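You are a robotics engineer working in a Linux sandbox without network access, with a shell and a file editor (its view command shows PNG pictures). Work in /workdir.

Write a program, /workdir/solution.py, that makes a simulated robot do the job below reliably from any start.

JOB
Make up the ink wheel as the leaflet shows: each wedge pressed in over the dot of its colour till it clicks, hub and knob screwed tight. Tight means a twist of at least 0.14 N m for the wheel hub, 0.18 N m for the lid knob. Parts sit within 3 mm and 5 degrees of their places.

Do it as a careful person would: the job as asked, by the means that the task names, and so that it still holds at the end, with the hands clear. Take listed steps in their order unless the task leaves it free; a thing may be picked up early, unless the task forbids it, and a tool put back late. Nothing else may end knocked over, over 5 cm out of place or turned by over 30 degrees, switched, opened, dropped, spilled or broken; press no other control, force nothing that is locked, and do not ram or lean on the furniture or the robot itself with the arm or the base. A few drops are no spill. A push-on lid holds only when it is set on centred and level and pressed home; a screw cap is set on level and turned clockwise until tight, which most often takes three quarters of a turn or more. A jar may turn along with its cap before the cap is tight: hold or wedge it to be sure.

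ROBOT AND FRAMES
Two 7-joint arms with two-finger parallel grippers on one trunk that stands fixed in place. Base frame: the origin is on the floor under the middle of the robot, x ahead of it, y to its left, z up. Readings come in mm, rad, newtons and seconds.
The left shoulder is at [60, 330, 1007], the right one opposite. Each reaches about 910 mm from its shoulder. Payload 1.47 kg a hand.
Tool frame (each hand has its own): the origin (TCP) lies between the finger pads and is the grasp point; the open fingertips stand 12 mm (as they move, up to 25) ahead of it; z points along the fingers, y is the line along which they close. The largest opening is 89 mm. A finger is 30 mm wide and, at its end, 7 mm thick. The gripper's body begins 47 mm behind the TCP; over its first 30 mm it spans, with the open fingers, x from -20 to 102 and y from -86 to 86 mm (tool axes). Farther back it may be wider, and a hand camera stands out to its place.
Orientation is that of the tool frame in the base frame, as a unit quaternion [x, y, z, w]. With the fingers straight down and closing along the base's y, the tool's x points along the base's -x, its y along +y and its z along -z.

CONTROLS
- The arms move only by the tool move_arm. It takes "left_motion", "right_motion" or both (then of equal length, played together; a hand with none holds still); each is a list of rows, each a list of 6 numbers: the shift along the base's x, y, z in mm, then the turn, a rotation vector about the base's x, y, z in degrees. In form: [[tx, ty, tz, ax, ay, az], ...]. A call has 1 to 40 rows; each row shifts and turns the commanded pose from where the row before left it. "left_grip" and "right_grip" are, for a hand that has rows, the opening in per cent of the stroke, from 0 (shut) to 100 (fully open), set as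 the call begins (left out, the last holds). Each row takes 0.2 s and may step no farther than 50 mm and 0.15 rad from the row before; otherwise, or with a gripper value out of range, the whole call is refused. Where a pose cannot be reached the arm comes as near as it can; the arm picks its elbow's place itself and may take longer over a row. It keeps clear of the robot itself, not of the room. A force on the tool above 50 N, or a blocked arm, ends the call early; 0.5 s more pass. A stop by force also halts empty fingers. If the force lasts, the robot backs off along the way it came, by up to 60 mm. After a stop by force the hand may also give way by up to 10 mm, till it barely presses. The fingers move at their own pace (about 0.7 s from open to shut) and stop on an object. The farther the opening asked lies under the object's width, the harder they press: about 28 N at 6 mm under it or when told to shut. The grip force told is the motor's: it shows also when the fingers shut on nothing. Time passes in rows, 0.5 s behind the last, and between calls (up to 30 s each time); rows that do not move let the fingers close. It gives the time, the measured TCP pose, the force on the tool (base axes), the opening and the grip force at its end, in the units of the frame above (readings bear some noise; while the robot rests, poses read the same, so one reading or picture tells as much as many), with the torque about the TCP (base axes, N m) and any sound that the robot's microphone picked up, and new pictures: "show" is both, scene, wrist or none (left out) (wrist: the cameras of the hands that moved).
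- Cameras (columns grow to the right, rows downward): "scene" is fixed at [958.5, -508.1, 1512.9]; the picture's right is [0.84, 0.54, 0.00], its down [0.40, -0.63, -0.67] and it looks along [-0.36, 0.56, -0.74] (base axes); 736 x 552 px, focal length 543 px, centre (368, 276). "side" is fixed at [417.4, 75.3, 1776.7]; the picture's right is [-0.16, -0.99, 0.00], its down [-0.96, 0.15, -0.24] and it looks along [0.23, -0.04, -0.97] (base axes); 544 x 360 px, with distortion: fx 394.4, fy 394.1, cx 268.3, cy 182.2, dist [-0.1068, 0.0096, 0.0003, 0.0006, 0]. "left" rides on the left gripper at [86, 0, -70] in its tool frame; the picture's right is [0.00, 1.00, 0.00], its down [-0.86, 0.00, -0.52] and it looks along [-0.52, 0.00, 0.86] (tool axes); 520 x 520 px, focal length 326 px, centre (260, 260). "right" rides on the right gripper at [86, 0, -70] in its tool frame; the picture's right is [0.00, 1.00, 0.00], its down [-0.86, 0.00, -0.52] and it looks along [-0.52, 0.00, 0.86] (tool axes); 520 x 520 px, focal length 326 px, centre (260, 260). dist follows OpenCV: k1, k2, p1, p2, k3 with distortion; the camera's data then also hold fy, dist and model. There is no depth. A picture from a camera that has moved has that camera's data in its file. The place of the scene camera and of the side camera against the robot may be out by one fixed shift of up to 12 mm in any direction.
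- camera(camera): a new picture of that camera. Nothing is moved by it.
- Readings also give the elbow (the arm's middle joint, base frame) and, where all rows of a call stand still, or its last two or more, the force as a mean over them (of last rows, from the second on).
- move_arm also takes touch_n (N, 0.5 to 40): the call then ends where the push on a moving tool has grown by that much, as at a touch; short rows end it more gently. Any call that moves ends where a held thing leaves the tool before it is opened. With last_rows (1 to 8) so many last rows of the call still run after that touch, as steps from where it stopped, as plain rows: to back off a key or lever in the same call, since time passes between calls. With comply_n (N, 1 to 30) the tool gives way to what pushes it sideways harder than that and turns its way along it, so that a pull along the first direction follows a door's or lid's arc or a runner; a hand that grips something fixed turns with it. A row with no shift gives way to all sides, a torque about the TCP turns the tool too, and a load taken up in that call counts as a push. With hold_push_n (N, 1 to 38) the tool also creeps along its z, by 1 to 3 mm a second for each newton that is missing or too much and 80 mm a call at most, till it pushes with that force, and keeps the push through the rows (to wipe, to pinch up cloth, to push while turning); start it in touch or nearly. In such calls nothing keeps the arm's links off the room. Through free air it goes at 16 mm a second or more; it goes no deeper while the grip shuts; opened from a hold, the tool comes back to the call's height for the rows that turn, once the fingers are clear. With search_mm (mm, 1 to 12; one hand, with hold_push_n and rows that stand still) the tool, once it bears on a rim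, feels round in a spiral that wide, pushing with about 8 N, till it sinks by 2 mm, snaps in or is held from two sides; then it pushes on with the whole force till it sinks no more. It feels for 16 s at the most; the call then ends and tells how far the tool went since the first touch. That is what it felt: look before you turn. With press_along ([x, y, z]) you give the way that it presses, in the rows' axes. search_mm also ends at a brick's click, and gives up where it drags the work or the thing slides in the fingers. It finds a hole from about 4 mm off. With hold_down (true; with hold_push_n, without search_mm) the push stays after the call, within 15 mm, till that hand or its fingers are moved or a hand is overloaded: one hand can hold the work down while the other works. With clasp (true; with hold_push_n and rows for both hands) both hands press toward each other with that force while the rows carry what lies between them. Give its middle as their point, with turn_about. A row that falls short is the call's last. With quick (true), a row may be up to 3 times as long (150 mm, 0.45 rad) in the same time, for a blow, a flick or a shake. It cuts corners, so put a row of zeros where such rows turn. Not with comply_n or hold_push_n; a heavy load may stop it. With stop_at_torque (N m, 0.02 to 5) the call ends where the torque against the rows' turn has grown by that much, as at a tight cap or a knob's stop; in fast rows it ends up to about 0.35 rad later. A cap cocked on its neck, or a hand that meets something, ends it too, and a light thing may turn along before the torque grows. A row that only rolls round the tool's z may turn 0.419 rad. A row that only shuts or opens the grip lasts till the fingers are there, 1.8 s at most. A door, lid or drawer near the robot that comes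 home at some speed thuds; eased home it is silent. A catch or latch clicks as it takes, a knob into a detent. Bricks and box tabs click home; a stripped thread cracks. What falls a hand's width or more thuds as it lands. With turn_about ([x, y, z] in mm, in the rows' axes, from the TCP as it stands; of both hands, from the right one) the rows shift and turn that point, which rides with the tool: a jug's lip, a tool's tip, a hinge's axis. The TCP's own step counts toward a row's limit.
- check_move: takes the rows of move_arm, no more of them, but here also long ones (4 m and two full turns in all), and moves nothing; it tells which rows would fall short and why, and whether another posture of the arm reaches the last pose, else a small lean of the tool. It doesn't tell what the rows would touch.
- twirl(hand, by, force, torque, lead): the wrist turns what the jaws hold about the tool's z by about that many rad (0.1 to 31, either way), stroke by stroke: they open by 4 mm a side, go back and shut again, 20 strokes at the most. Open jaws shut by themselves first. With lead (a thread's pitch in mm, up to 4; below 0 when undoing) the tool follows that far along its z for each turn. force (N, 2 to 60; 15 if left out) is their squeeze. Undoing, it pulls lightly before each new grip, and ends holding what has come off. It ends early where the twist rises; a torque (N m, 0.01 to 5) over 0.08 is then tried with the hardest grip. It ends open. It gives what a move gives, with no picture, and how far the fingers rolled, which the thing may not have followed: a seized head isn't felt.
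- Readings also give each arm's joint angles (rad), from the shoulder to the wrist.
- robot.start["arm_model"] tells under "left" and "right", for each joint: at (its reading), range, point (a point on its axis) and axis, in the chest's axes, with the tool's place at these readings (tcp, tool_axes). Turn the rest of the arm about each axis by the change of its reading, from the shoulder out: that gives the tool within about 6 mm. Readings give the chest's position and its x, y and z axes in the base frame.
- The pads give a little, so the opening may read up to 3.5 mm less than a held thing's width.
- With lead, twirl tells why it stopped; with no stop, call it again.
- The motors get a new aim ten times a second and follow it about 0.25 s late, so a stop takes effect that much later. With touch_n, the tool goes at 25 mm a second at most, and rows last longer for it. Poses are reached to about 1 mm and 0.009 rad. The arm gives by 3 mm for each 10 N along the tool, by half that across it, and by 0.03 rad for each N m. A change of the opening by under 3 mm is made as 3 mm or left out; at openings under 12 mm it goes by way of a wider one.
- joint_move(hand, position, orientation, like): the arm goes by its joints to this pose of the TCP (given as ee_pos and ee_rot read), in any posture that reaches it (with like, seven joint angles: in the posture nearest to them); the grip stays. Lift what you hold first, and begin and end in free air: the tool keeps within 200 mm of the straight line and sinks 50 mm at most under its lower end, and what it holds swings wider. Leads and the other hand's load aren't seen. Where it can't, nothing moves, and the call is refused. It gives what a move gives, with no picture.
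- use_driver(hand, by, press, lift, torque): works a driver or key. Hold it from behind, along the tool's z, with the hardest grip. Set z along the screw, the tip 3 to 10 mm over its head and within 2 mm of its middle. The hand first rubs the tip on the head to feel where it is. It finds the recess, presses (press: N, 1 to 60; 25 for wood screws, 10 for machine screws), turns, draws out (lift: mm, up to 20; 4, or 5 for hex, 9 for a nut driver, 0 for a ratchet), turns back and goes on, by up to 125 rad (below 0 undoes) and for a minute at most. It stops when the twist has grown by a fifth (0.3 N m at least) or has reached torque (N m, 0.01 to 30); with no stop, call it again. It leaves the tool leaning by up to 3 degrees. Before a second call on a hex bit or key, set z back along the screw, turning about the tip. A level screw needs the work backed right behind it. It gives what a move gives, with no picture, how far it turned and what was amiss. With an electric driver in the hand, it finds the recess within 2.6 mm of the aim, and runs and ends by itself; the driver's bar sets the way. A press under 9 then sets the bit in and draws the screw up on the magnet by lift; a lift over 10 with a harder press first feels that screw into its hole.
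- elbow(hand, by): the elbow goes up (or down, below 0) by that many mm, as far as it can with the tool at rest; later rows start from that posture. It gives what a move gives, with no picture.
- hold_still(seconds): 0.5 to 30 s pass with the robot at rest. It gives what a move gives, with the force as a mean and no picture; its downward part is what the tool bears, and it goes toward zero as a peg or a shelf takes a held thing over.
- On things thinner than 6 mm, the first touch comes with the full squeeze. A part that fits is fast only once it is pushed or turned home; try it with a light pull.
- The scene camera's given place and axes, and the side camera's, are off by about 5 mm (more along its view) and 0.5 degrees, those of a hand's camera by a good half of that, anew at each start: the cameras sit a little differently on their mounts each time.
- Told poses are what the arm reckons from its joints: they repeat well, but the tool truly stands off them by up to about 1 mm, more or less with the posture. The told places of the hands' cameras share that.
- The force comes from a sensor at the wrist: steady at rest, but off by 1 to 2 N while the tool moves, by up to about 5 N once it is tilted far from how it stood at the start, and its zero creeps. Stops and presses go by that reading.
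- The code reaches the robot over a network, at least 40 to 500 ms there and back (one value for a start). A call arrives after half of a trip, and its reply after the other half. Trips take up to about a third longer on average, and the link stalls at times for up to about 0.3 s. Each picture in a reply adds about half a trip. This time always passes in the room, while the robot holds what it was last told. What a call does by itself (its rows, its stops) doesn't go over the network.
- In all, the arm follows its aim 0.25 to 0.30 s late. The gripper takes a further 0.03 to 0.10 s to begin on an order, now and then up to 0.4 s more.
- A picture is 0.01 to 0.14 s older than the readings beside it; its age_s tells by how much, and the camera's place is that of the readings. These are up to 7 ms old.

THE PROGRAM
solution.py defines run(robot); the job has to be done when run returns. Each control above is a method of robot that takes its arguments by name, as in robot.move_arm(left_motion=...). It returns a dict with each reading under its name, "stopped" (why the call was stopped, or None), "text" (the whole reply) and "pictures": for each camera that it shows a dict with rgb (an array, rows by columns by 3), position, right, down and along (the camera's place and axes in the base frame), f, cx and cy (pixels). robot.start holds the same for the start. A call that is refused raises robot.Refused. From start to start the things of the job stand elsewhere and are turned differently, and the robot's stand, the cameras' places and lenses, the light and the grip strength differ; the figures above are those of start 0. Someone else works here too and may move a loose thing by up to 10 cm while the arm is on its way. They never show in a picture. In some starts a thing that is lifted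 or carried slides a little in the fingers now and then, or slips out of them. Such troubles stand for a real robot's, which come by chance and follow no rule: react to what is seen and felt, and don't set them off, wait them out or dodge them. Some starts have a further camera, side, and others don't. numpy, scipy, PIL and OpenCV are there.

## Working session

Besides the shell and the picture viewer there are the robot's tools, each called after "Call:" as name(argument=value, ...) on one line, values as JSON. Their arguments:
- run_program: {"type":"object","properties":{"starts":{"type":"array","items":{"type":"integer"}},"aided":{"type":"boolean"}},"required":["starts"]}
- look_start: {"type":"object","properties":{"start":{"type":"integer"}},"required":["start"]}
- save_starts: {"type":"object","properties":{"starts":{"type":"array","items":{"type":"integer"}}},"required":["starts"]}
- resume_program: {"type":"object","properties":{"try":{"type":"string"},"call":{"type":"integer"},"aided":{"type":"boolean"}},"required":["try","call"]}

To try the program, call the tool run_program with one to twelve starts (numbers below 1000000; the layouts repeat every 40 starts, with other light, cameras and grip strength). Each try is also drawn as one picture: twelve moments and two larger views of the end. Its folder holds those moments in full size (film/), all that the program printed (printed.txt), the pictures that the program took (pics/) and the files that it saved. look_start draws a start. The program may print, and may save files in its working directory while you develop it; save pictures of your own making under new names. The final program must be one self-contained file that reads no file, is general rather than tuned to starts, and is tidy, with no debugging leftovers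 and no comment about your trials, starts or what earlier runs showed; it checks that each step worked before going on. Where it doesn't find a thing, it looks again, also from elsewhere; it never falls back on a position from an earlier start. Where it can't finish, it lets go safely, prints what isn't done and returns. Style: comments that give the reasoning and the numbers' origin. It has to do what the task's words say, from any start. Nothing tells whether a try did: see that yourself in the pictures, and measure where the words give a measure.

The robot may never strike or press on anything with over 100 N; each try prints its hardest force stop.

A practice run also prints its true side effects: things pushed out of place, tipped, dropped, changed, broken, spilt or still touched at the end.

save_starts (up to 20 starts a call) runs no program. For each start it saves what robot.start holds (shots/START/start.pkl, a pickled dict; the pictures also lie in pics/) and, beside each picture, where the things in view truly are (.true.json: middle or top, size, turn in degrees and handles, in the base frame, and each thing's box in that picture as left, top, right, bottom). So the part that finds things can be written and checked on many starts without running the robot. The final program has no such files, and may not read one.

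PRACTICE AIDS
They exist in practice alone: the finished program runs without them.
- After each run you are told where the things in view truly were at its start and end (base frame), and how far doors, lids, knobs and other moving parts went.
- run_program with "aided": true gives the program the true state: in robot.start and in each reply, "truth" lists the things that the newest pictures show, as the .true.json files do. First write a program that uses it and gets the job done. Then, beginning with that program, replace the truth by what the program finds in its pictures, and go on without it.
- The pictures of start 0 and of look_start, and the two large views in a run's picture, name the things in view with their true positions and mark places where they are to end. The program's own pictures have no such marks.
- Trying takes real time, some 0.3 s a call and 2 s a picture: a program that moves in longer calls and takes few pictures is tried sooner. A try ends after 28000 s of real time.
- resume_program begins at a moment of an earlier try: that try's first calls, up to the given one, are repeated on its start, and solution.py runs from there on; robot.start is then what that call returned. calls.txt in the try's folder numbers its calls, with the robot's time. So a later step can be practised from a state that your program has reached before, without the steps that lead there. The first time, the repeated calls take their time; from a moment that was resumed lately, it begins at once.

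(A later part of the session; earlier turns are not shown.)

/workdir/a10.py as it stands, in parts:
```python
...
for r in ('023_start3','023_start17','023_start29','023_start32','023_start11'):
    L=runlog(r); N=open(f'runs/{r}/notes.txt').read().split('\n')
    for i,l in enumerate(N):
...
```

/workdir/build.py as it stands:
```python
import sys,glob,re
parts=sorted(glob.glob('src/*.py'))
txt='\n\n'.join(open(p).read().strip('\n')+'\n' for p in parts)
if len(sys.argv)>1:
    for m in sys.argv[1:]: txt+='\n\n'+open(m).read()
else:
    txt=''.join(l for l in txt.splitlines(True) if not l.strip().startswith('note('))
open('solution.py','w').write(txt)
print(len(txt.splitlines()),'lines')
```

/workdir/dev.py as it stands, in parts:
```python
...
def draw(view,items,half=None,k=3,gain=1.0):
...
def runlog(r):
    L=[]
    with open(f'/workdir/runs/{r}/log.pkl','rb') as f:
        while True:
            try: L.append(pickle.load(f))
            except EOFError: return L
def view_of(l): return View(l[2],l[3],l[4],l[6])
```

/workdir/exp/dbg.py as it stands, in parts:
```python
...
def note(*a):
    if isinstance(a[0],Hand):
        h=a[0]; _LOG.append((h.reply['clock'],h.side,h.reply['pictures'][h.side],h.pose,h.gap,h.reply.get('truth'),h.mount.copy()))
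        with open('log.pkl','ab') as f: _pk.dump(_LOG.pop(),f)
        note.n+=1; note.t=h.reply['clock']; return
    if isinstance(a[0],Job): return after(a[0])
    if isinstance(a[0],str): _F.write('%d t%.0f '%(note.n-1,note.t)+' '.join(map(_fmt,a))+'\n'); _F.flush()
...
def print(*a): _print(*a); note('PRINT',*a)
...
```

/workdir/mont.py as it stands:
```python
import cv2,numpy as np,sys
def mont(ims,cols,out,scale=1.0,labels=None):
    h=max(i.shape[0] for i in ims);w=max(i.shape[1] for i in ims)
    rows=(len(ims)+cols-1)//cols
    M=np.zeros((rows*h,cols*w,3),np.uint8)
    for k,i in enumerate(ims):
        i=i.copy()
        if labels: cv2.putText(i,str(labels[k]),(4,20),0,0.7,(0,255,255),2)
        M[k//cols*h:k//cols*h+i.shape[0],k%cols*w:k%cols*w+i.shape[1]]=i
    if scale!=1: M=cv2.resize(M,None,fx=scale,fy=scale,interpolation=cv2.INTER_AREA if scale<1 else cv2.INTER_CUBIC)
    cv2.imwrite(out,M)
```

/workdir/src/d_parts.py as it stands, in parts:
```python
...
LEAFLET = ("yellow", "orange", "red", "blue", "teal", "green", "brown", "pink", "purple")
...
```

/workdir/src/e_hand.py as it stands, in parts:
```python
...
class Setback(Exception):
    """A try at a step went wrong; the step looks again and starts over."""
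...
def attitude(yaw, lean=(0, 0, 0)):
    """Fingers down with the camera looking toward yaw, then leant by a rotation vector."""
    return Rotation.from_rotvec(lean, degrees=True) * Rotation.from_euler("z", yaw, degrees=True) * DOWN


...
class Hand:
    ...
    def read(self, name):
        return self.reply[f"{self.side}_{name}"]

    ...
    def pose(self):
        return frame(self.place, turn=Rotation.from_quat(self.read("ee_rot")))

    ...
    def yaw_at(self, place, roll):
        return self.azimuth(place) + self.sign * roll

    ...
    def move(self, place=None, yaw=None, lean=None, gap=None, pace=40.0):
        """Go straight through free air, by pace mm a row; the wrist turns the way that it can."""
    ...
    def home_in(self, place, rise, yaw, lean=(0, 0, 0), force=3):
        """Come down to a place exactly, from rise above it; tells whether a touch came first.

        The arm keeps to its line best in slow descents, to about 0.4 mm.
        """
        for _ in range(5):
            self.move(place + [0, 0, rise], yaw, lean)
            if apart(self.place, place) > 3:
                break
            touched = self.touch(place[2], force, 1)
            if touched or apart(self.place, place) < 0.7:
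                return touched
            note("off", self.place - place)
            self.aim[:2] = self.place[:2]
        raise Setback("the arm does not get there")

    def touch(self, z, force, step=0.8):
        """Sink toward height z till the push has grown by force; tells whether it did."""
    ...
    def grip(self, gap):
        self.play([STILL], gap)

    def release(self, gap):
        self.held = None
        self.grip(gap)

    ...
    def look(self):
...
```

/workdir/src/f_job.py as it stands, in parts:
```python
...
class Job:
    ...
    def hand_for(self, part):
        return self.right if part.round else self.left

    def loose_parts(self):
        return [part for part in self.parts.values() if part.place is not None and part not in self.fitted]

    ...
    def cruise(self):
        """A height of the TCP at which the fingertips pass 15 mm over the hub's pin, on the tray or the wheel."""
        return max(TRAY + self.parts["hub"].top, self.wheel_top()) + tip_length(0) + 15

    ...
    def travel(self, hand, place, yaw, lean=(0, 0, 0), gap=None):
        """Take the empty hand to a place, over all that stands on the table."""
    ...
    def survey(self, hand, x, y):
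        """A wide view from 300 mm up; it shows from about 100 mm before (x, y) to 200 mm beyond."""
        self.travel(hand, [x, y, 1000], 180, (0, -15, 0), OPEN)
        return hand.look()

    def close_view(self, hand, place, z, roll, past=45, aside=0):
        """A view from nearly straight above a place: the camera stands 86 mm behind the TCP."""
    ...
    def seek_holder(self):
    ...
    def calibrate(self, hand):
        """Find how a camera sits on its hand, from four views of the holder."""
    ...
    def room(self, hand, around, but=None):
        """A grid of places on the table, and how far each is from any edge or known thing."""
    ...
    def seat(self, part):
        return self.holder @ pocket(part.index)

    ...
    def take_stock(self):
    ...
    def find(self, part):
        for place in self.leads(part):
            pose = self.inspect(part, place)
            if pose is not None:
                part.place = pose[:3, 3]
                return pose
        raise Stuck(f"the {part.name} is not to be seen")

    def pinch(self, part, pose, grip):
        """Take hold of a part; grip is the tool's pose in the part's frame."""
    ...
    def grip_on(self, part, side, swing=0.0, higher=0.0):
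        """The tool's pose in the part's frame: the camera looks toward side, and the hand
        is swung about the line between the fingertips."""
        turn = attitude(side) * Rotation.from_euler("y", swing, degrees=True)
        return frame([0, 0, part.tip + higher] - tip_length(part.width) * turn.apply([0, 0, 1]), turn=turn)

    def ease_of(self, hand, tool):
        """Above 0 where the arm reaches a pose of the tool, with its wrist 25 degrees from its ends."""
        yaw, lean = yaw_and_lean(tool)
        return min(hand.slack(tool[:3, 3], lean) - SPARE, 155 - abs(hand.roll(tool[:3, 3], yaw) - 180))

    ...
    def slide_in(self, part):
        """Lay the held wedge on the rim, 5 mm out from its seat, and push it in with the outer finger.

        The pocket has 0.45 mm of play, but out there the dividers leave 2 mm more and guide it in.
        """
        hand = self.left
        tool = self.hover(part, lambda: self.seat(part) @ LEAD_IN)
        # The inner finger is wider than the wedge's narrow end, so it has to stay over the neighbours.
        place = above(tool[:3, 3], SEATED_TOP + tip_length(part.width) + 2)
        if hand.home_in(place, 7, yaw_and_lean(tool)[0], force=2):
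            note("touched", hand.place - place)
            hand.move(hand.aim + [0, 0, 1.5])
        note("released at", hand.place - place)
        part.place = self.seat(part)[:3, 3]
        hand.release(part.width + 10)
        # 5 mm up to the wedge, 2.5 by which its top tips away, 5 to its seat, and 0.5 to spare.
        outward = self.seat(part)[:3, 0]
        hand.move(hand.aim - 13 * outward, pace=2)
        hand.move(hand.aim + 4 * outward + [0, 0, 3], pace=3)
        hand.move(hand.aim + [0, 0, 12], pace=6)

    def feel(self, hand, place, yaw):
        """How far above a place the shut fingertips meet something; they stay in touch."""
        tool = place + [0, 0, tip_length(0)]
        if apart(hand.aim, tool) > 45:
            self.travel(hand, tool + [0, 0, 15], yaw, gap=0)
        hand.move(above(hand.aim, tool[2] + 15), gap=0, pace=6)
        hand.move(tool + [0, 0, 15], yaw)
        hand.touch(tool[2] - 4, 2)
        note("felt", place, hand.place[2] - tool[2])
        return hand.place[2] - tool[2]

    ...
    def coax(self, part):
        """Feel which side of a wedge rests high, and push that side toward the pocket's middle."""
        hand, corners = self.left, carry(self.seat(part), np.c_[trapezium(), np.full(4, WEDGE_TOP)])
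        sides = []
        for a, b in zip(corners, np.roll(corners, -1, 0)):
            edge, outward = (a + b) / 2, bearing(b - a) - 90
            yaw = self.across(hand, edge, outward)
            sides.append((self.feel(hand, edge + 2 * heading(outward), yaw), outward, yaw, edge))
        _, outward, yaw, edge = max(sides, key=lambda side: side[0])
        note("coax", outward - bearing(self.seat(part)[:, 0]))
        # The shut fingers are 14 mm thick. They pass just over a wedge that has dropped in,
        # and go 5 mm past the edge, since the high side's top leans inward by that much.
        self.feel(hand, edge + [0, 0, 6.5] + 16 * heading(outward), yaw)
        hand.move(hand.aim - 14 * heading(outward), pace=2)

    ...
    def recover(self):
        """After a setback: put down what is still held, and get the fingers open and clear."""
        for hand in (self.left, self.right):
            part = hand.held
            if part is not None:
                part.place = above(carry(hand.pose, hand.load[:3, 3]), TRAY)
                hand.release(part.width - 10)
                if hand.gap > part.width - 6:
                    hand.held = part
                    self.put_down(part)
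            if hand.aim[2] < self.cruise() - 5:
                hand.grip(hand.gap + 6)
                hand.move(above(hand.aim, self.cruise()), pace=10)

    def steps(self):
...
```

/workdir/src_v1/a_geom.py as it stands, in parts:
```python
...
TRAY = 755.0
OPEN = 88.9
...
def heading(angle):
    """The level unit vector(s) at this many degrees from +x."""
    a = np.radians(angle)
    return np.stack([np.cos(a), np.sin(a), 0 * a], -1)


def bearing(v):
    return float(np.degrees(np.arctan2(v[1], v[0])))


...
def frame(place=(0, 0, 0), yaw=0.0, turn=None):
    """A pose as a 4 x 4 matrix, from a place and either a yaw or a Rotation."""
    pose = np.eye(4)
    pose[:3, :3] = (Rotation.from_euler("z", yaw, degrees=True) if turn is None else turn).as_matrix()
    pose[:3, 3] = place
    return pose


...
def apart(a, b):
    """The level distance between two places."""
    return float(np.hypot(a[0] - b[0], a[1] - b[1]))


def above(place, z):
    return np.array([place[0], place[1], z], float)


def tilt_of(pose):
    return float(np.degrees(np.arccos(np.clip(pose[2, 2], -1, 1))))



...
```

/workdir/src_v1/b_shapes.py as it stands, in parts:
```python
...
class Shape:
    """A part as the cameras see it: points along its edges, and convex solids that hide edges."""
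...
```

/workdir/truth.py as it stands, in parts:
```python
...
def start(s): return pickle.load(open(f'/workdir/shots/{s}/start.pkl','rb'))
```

View /workdir/v/t27.png

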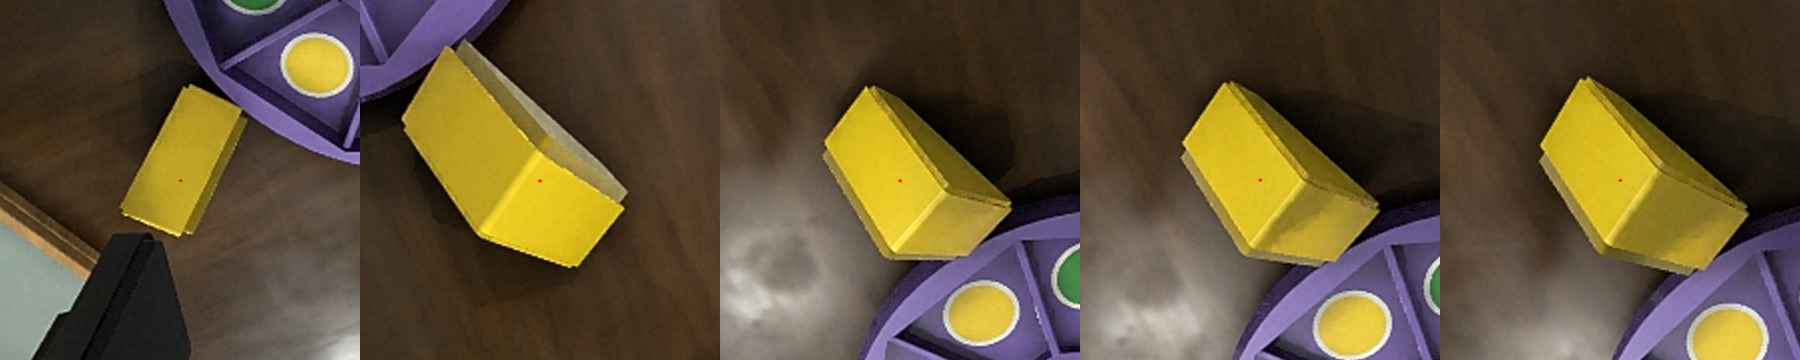

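```bash
cd /workdir; cp -r src src_v2
python3 - <<'EOF'
import re
p='src/f_job.py'; s=open(p).read()
s=s.replace('''        hand.move(above(hand.aim, tool[2] + 15), gap=0, pace=6)
        hand.move(tool + [0, 0, 15], yaw)
''','''        hand.move(above(hand.aim, tool[2] + 15), pace=6)
        hand.move(tool + [0, 0, 15], yaw, gap=0)
''')
s=s.replace('''        # 5 mm up to the wedge, 2.5 by which its top tips away, 5 to its seat, and 0.5 to spare.
        outward = self.seat(part)[:3, 0]
        hand.move(hand.aim - 13 * outward, pace=2)
        hand.move(hand.aim + 4 * outward + [0, 0, 3], pace=3)
''','''        # It is 5 mm up to the wedge, 3 by which its top tips away, and 4.5 off the rim. Then 3.5 mm
        # more for the arm's errors, rising so that the finger passes over a wedge that has dropped in.
        outward = self.seat(part)[:3, 0]
        hand.move(hand.aim - 12.5 * outward, pace=2)
        note("pushed", (hand.place - place) @ self.seat(part)[:3, :3])
        hand.move(hand.aim - 3.5 * outward + [0, 0, 2], pace=2)
        note("pushed", (hand.place - place) @ self.seat(part)[:3, :3])
        hand.move(hand.aim + 6 * outward + [0, 0, 2], pace=3)
''')
s=s.replace('''        _, outward, yaw, edge = max(sides, key=lambda side: side[0])
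''','''        # The fingers are broad enough to reach a high end from both flanks, so opposite sides are compared.
        _, outward, yaw, edge = sides[int(np.argmax([sides[k][0] - sides[k - 2][0] for k in range(4)]))]
''')
s=s.replace('''            if hand.aim[2] < self.cruise() - 5:
                hand.grip(hand.gap + 6)
                hand.move(above(hand.aim, self.cruise()), pace=10)
''','''            if hand.gap < OPEN - 6:
                hand.grip(hand.gap + 6)
            if hand.aim[2] < self.cruise():
                hand.move(above(hand.aim, self.cruise()), pace=10)
''')
open(p,'w').write(s)
p='src/e_hand.py'; s=open(p).read()
s=s.replace('''        for _ in range(5):
            self.move(place + [0, 0, rise], yaw, lean)
            if apart(self.place, place) > 3:
                break
            touched = self.touch(place[2], force, 1)
            if touched or apart(self.place, place) < 0.7:
                return touched
            note("off", self.place - place)
            self.aim[:2] = self.place[:2]
        raise Setback("the arm does not get there")
''','''        for tolerance in (0.7, 0.7, 0.85, 1, 1.2, 1.5):
            self.move(place + [0, 0, rise], yaw, lean)
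            if apart(self.place, place) < 3:
                touched = self.touch(place[2], force, 1)
                if touched or apart(self.place, place) < tolerance:
                    return touched
            note("off", self.place - place)
            self.aim[:2] = self.place[:2]
        raise Setback("the arm does not get there")
''')
open(p,'w').write(s)
EOF
cat > exp/e8.py <<'EOF'
def run(robot):
    job=Job(robot); job.take_stock(); job.seek_holder(); job.calibrate(job.right); job.calibrate(job.left)
    rng=np.random.default_rng(int(robot.start['left_ee_pos'][0]*10))
    def truth(hand,name): return [t for t in hand.reply['truth'] if t['name']==name]
    for name in list(LEAFLET)+['knob','hub']:
        part=job.parts[name]; hand=job.hand_for(part)
        try:
            job.recover(); pose=job.find(part)
            if tilt_of(pose)>5: continue
            if part.round: pose=pose@frame(yaw=hand.yaw_at(part.place,180)-bearing(pose[:,0])-90)
            grips=sorted([job.grip_on(part,s) for s in (90,-90)],key=lambda g:-job.ease_of(hand,pose@g))
            if job.ease_of(hand,pose@grips[0])<0: continue
            job.pinch(part,pose,grips[0])
            hand.move(above(hand.aim,900),pace=15)
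            H=job.holder[:3,3]
            others=[p.place for p in job.loose_parts() if p is not part and not p.round]
            k=rng.integers(3)
            spot_=H+rng.uniform(30,100)*heading(rng.uniform(60,200)*hand.sign) if k==0 or part.round else others[rng.integers(len(others))]+rng.uniform(18,45)*heading(rng.uniform(0,360)) if k==1 else (H+pose[:3,3])/2+rng.uniform(-40,40,3)
            swing=rng.choice([0,40,55,70]) if not part.round else 65
            yaw=hand.yaw_at(spot_,180)
            lean=hand.outward(spot_,swing)
            ax=attitude(yaw,lean).apply([0,0,1])
            place=above(spot_,800+rng.uniform(5,45))-35*ax
            hand.move(above(place,900),yaw,lean); hand.move(place)
            hand.release(OPEN); hand.move(hand.aim+[0,0,70]); hand.move(None,None,(0,0,0))
            job.survey(hand,min(spot_[0]-50,660),spot_[1])
            tn='ink wedge' if not part.round else {'hub':'wheel hub','knob':'lid knob'}[name]
            known=[p.place for p in job.loose_parts() if p is not part and p.round==part.round] if not part.round else []
            T=truth(hand,tn)
            t=min(T,key=lambda t:apart(t['centre'],spot_)+1000*any(apart(t['centre'],q)<9 for q in known))
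            part.place=above(t['centre'],TRAY)
            for roll in (90,270,180): job.close_view(hand,part.place+rng.uniform(-6,6,3),TRAY+part.top+70,roll)
            note('CASE',name,swing,t)
        except (Setback,Stuck) as e:
            print(name,e)
EOF
cat > exp/e9.py <<'EOF'
def run(robot):
    job=Job(robot); hand=job.left
    job.seek_holder()
    grid,clear=job.room(hand,[520,200,750])
    job.travel(hand,[500,150,900],180)
    hand.look()
EOF
python3 build.py exp/dbg.py exp/e8.py
```

```text
1395 lines
```

Call:
run_program(starts=[1,6,12,24], aided=true)

```text
start 1: the program ran to its end; ended at 724 s after 319 calls; force stops 0; side effects: none; picture: runs/024_start1/film.png
truly, at the start (base frame, mm): round pad holder middle [615.0, -38.0, 759.0], turned -96.0 degrees; ink wedge middle [551.0, 262.0, 765.0], turned -100.0 degrees; ink wedge middle [638.0, 221.0, 765.0], turned -55.0 degrees; ink wedge middle [541.0, 137.0, 765.0], turned -10.0 degrees; ink wedge middle [648.0, 341.0, 765.0], turned 20.0 degrees; ink wedge middle [626.0, 104.0, 765.0], turned 65.0 degrees; ink wedge middle [541.0, 203.0, 765.0], turned -70.0 degrees; ink wedge middle [630.0, 282.0, 765.0], turned -40.0 degrees; ink wedge middle [555.0, 328.0, 765.0], turned 5.0 degrees; ink wedge middle [619.0, 159.0, 765.0], turned 50.0 degrees; wheel lid middle [613.0, -343.0, 773.0], turned -89.0 degrees; wheel hub middle [656.0, -219.0, 781.0], turned -59.0 degrees; lid knob middle [582.0, -166.0, 764.0], turned 79.0 degrees; ink wedge tray middle [590.0, 230.0, 755.0], turned -95.0 degrees; lid tray middle [612.0, -308.0, 755.0], turned -89.0 degrees
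truly, at the end (base frame, mm): round pad holder middle [615.0, -38.0, 759.0], turned -96.0 degrees; ink wedge middle [668.0, 290.0, 765.0], turned -128.0 degrees; ink wedge middle [609.0, 372.0, 767.0], turned 3.0 degrees; ink wedge middle [668.0, 151.0, 768.0], turned 170.0 degrees; ink wedge middle [648.0, 342.0, 765.0], turned 20.0 degrees; ink wedge middle [633.0, -51.0, 774.0], turned -90.0 degrees; ink wedge middle [550.0, 38.0, 765.0], turned 74.0 degrees; ink wedge middle [623.0, 282.0, 765.0], turned -39.0 degrees; ink wedge middle [541.0, -118.0, 763.0], turned 148.0 degrees; ink wedge middle [618.0, 161.0, 765.0], turned 54.0 degrees; wheel lid middle [613.0, -343.0, 773.0], turned -89.0 degrees; wheel hub middle [575.0, -41.0, 787.0], turned -59.0 degrees; lid knob middle [601.0, -125.0, 764.0], turned -11.0 degrees; lid tray middle [612.0, -308.0, 755.0], turned -89.0 degrees; ink wedge tray middle [590.0, 230.0, 755.0], turned -95.0 degrees; ink wheel leaflet middle [930.0, -45.0, 943.0], turned -90.0 degrees
green the fingers landed on something
brown the fingers landed on something
purple the fingers landed on something

start 6: the program ran to its end; ended at 866 s after 353 calls; force stops 0; side effects: ink knob on the floor; picture: runs/024_start6/film.png
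truly, at the start (base frame, mm): round pad holder middle [638.0, -8.0, 759.0], turned 85.0 degrees; ink wedge middle [568.0, 319.0, 765.0], turned -103.0 degrees; ink wedge middle [653.0, 273.0, 765.0], turned -58.0 degrees; ink wedge middle [551.0, 196.0, 765.0], turned -13.0 degrees; ink wedge middle [670.0, 393.0, 765.0], turned 17.0 degrees; ink wedge middle [634.0, 157.0, 765.0], turned 62.0 degrees; ink wedge middle [555.0, 262.0, 765.0], turned -73.0 degrees; ink wedge middle [649.0, 335.0, 765.0], turned -43.0 degrees; ink wedge middle [553.0, 398.0, 765.0], turned -80.0 degrees; ink wedge middle [631.0, 213.0, 765.0], turned 47.0 degrees; wheel lid middle [579.0, -327.0, 773.0], turned 164.0 degrees; wheel hub middle [629.0, -180.0, 781.0], turned -93.0 degrees; lid knob middle [550.0, -194.0, 764.0], turned -82.0 degrees; ink wedge tray middle [606.0, 286.0, 755.0], turned -98.0 degrees; lid tray middle [602.0, -295.0, 755.0], turned -91.0 degrees
truly, at the end (base frame, mm): round pad holder middle [638.0, -8.0, 759.0], turned 85.0 degrees; ink wedge middle [678.0, 185.0, 768.0], turned -113.0 degrees; ink wedge middle [655.0, 11.0, 771.0], turned -50.0 degrees; ink wedge middle [658.0, 145.0, 765.0], turned 66.0 degrees; ink wedge middle [780.0, 169.0, 761.0], turned 52.0 degrees; ink wedge middle [629.0, 154.0, 765.0], turned 65.0 degrees; ink wedge middle [614.0, 304.0, 765.0], turned -91.0 degrees; ink wedge middle [599.0, 44.0, 774.0], turned -147.0 degrees; ink wedge middle [553.0, 163.0, 766.0], turned -9.0 degrees; ink wedge middle [657.0, 68.0, 771.0], turned 133.0 degrees; wheel lid middle [579.0, -327.0, 773.0], turned 164.0 degrees; wheel hub middle [731.0, -204.0, 765.0], turned 23.0 degrees; lid knob middle [128.0, -599.0, 9.0], turned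 -22.0 degrees; lid tray middle [602.0, -295.0, 755.0], turned -91.0 degrees; invoice middle [855.0, -225.0, 750.0], its own corners [[746.0, -157.0, 750.0], [754.0, -304.0, 750.0], [964.0, -293.0, 750.0], [956.0, -146.0, 750.0]], 100% lying open; rocker blotter middle [780.0, -415.0, 778.0], turned -84.0 degrees
blue it slipped out of the fingers
teal the fingers landed on something

start 12: the program ran to its end; ended at 785 s after 389 calls; force stops 0; side effects: none; picture: runs/024_start12/film.png
truly, at the start (base frame, mm): round pad holder middle [633.0, -32.0, 759.0], turned -74.0 degrees; ink wedge middle [481.0, 300.0, 765.0], turned -95.0 degrees; ink wedge middle [572.0, 267.0, 765.0], turned -50.0 degrees; ink wedge middle [483.0, 175.0, 765.0], turned -5.0 degrees; ink wedge middle [571.0, 388.0, 765.0], turned 25.0 degrees; ink wedge middle [570.0, 150.0, 765.0], turned 70.0 degrees; ink wedge middle [477.0, 241.0, 765.0], turned -65.0 degrees; ink wedge middle [559.0, 327.0, 765.0], turned -35.0 degrees; ink wedge middle [492.0, 401.0, 765.0], turned -85.0 degrees; ink wedge middle [559.0, 204.0, 765.0], turned 55.0 degrees; wheel lid middle [534.0, -405.0, 773.0], turned 179.0 degrees; wheel hub middle [608.0, -214.0, 781.0], turned -48.0 degrees; lid knob middle [520.0, -264.0, 764.0], turned 62.0 degrees; ink wedge tray middle [524.0, 272.0, 755.0], turned -90.0 degrees; lid tray middle [561.0, -346.0, 755.0], turned -94.0 degrees; ink wheel leaflet middle [880.0, -45.0, 943.0], turned -90.0 degrees
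truly, at the end (base frame, mm): round pad holder middle [633.0, -32.0, 759.0], turned -74.0 degrees; ink wedge middle [486.0, 192.0, 765.0], turned -131.0 degrees; ink wedge middle [568.0, 31.0, 760.0], turned -76.0 degrees; ink wedge middle [569.0, 85.0, 760.0], turned 82.0 degrees; ink wedge middle [697.0, 102.0, 760.0], turned 12.0 degrees; ink wedge middle [595.0, 503.0, 760.0], turned -131.0 degrees; ink wedge middle [600.0, 68.0, 770.0], turned 139.0 degrees; ink wedge middle [517.0, 55.0, 775.0], turned 118.0 degrees; ink wedge middle [477.0, 72.0, 760.0], turned 6.0 degrees; ink wedge middle [540.0, 146.0, 765.0], turned 94.0 degrees; wheel lid middle [534.0, -405.0, 773.0], turned 179.0 degrees; wheel hub middle [638.0, -68.0, 787.0], turned 14.0 degrees; lid knob middle [471.0, -155.0, 759.0], turned 58.0 degrees; ink wheel leaflet middle [880.0, -45.0, 943.0], turned -90.0 degrees; lid tray middle [561.0, -346.0, 755.0], turned -94.0 degrees; ink wedge tray middle [524.0, 272.0, 755.0], turned -90.0 degrees

start 24: the program ran to its end; ended at 871 s after 418 calls; force stops 0; side effects: none; picture: runs/024_start24/film.png
truly, at the start (base frame, mm): round pad holder middle [551.0, 76.0, 759.0], turned -100.0 degrees; ink wedge middle [483.0, 404.0, 765.0], turned 9.0 degrees; ink wedge middle [611.0, 378.0, 765.0], turned -38.0 degrees; ink wedge middle [541.0, 238.0, 765.0], turned 12.0 degrees; ink wedge middle [585.0, 496.0, 765.0], turned 37.0 degrees; ink wedge middle [633.0, 262.0, 765.0], turned 82.0 degrees; ink wedge middle [522.0, 333.0, 765.0], turned -53.0 degrees; ink wedge middle [586.0, 434.0, 765.0], turned -23.0 degrees; ink wedge middle [487.0, 492.0, 765.0], turned -15.0 degrees; ink wedge middle [610.0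, 314.0, 765.0], turned 67.0 degrees; wheel lid middle [555.0, -303.0, 773.0], turned 37.0 degrees; wheel hub middle [564.0, -104.0, 781.0], turned -170.0 degrees; lid knob middle [464.0, -117.0, 764.0], turned -105.0 degrees; ink wedge tray middle [562.0, 373.0, 755.0], turned -78.0 degrees; lid tray middle [537.0, -235.0, 755.0], turned -96.0 degrees; invoice middle [805.0, -175.0, 750.0], its own corners [[696.0, -107.0, 750.0], [704.0, -255.0, 750.0], [914.0, -244.0, 750.0], [906.0, -96.0, 750.0]], 100% lying open
truly, at the end (base frame, mm): round pad holder middle [551.0, 76.0, 759.0], turned -100.0 degrees; ink wedge middle [451.0, 199.0, 763.0], turned -24.0 degrees; ink wedge middle [671.0, 177.0, 760.0], turned 44.0 degrees; ink wedge middle [484.0, 150.0, 760.0], turned -32.0 degrees; ink wedge middle [552.0, 318.0, 768.0], turned -162.0 degrees; ink wedge middle [646.0, 242.0, 767.0], turned 62.0 degrees; ink wedge middle [673.0, 122.0, 760.0], turned 30.0 degrees; ink wedge middle [573.0, 217.0, 770.0], turned -114.0 degrees; ink wedge middle [625.0, 198.0, 770.0], turned -5.0 degrees; ink wedge middle [599.0, 176.0, 760.0], turned 68.0 degrees; wheel lid middle [556.0, -303.0, 773.0], turned 37.0 degrees; wheel hub middle [157.0, 75.0, 72.0], turned -160.0 degrees; lid knob middle [498.0, 12.0, 764.0], turned -80.0 degrees; ink wedge tray middle [562.0, 373.0, 755.0], turned -78.0 degrees; lid tray middle [537.0, -235.0, 755.0], turned -96.0 degrees; rocker blotter middle [730.0, -365.0, 778.0], turned -84.0 degrees
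hub the arm can't change its posture
```

```bash
cd /workdir; cat > cases.py <<'EOF'
exec(open('dev.py').read())
np.set_printoptions(suppress=True,precision=1,linewidth=200)
def cases(runs=('024_start1','024_start6','024_start12','024_start24')):
    out=[]
    for r in runs:
        L=runlog(r); N=open(f'runs/{r}/notes.txt').read().split('\n')
        hp=[l for l in N if ' holder ' in l][-1]; hp=np.array(hp[hp.index('[')+1:hp.index(']')].split(),float)
        for l in N:
            if 'CASE' in l:
                j=int(l.split()[0]); name=l.split()[3]; t=eval(l[l.index('{'):])
                out.append(dict(run=r,j=j,name=name,t=t,views=[view_of(L[k]) for k in (j-2,j-1,j)],wide=view_of(L[j-3]),holder=frame(above(hp,750),hp[3])))
    return out
EOF
cat > a12.py <<'EOF'
exec(open('cases.py').read())
C=cases(); ims=[]
for i,c in enumerate(C):
    print(i,c['run'],c['name'],c['t']['centre'],c['t']['tilt'])
    im=np.hstack([draw(v,[(Shape([[0,0,10]],[[1,0,0]]),frame(np.array(c['t']['centre'])-[0,0,10]))],75,1,2.0) for v in c['views'][:2]])
    cv2.putText(im,f"{i} {c['name']} {c['t']['tilt']}",(3,12),0,.45,(255,255,255)); ims.append(im)
while len(ims)%5: ims.append(0*ims[0])
cv2.imwrite('v/cases.png',np.vstack([np.hstack(ims[i:i+5]) for i in range(0,len(ims),5)]))
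EOF
python3 a12.py
```

```text
0 024_start1 yellow [626.0, 104.0, 765.0] 0
1 024_start1 orange [609.0, 372.0, 767.0] 90
2 024_start1 red [667.0, 290.0, 765.0] 0
3 024_start1 blue [550.0, 38.0, 765.0] 90
4 024_start1 teal [633.0, -51.0, 774.0] 16
5 024_start1 pink [543.0, -117.0, 763.0] 163
6 024_start1 knob [601.0, -125.0, 764.0] 90
7 024_start1 hub [575.0, -41.0, 787.0] 0
8 024_start6 yellow [659.0, 145.0, 765.0] 0
9 024_start6 orange [655.0, 11.0, 771.0] 0
10 024_start6 red [679.0, 182.0, 768.0] 10
11 024_start6 green [780.0, 169.0, 761.0] 180
12 024_start6 brown [657.0, 68.0, 771.0] 28
13 024_start6 pink [553.0, 163.0, 766.0] 90
14 024_start6 purple [599.0, 44.0, 774.0] 8
15 024_start6 knob [128.0, -599.0, 9.0] 180
16 024_start6 hub [731.0, -204.0, 765.0] 119
17 024_start12 yellow [567.0, 85.0, 760.0] 0
18 024_start12 orange [568.0, 31.0, 760.0] 0
19 024_start12 red [572.0, 149.0, 765.0] 0
20 024_start12 blue [582.0, 79.0, 781.0] 0
21 024_start12 teal [571.0, 388.0, 765.0] 0
22 024_start12 green [697.0, 102.0, 760.0] 0
23 024_start12 brown [540.0, 146.0, 765.0] 0
24 024_start12 pink [599.0, 69.0, 770.0] 37
25 024_start12 purple [517.0, 55.0, 775.0] 90
26 024_start12 knob [471.0, -155.0, 759.0] 0
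27 024_start12 hub [638.0, -68.0, 787.0] 0
28 024_start24 yellow [484.0, 150.0, 760.0] 0
29 024_start24 orange [633.0, 262.0, 765.0] 0
30 024_start24 red [451.0, 199.0, 763.0] 90
31 024_start24 blue [649.0, 174.0, 760.0] 180
32 024_start24 teal [645.0, 236.0, 768.0] 19
33 024_start24 green [552.0, 318.0, 768.0] 90
34 024_start24 brown [603.0, 181.0, 760.0] 180
35 024_start24 pink [625.0, 199.0, 770.0] 119
36 024_start24 purple [573.0, 217.0, 770.0] 30
37 024_start24 knob [498.0, 12.0, 764.0] 90
```

View /workdir/v/cases.png

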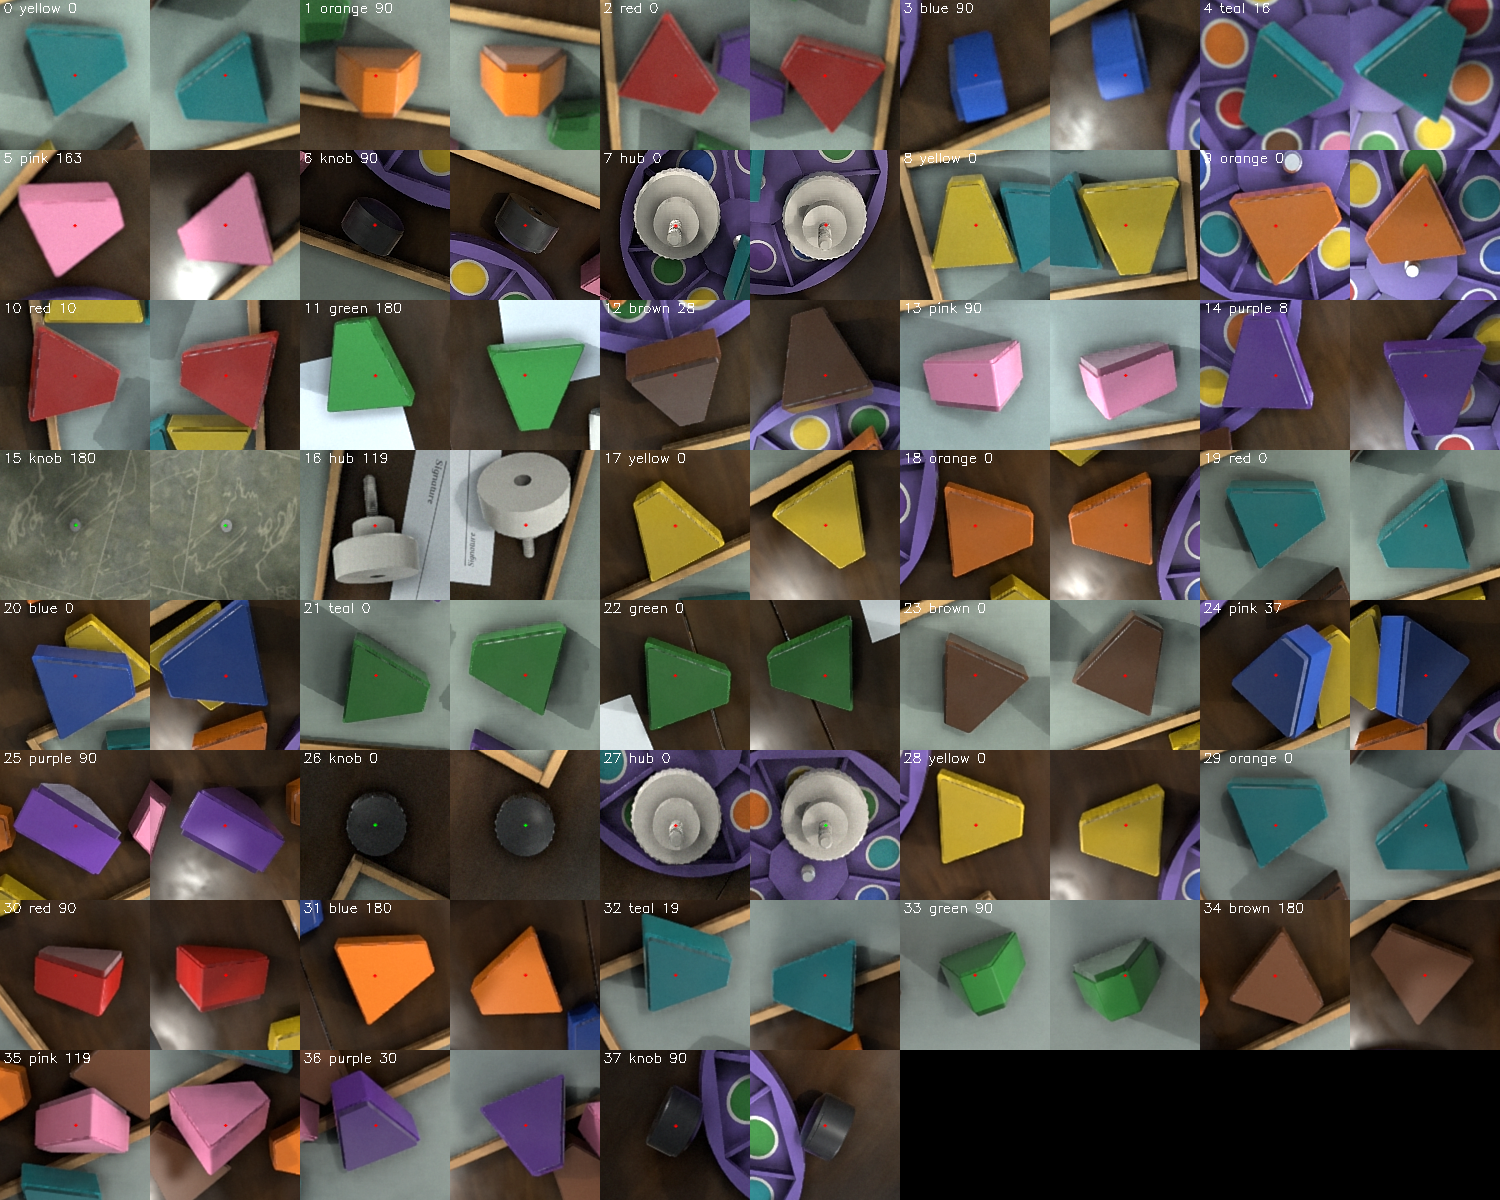

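```bash
cd /workdir; cat > a13.py <<'EOF'
exec(open('cases.py').read())
C=cases(); ims=[]
for i in (1,13,30,33,11,22,34,23,6,37):
    c=C[i]
    im=np.hstack([draw(v,[(Shape([[0,0,10]],[[1,0,0]]),frame(np.array(c['t']['centre'])-[0,0,10]))],65 if 'knob'!=c['name'] else 65,2,2.0 if c['name']!='knob' else 6) for v in c['views']])
    cv2.putText(im,f"{i} {c['name']} {c['t']['tilt']}",(3,12),0,.45,(255,255,255)); ims.append(im)
cv2.imwrite('v/cases.png',np.vstack([np.hstack(ims[i:i+2]) for i in range(0,len(ims),2)]))
EOF
python3 a13.py
```

```text
(no output)
```

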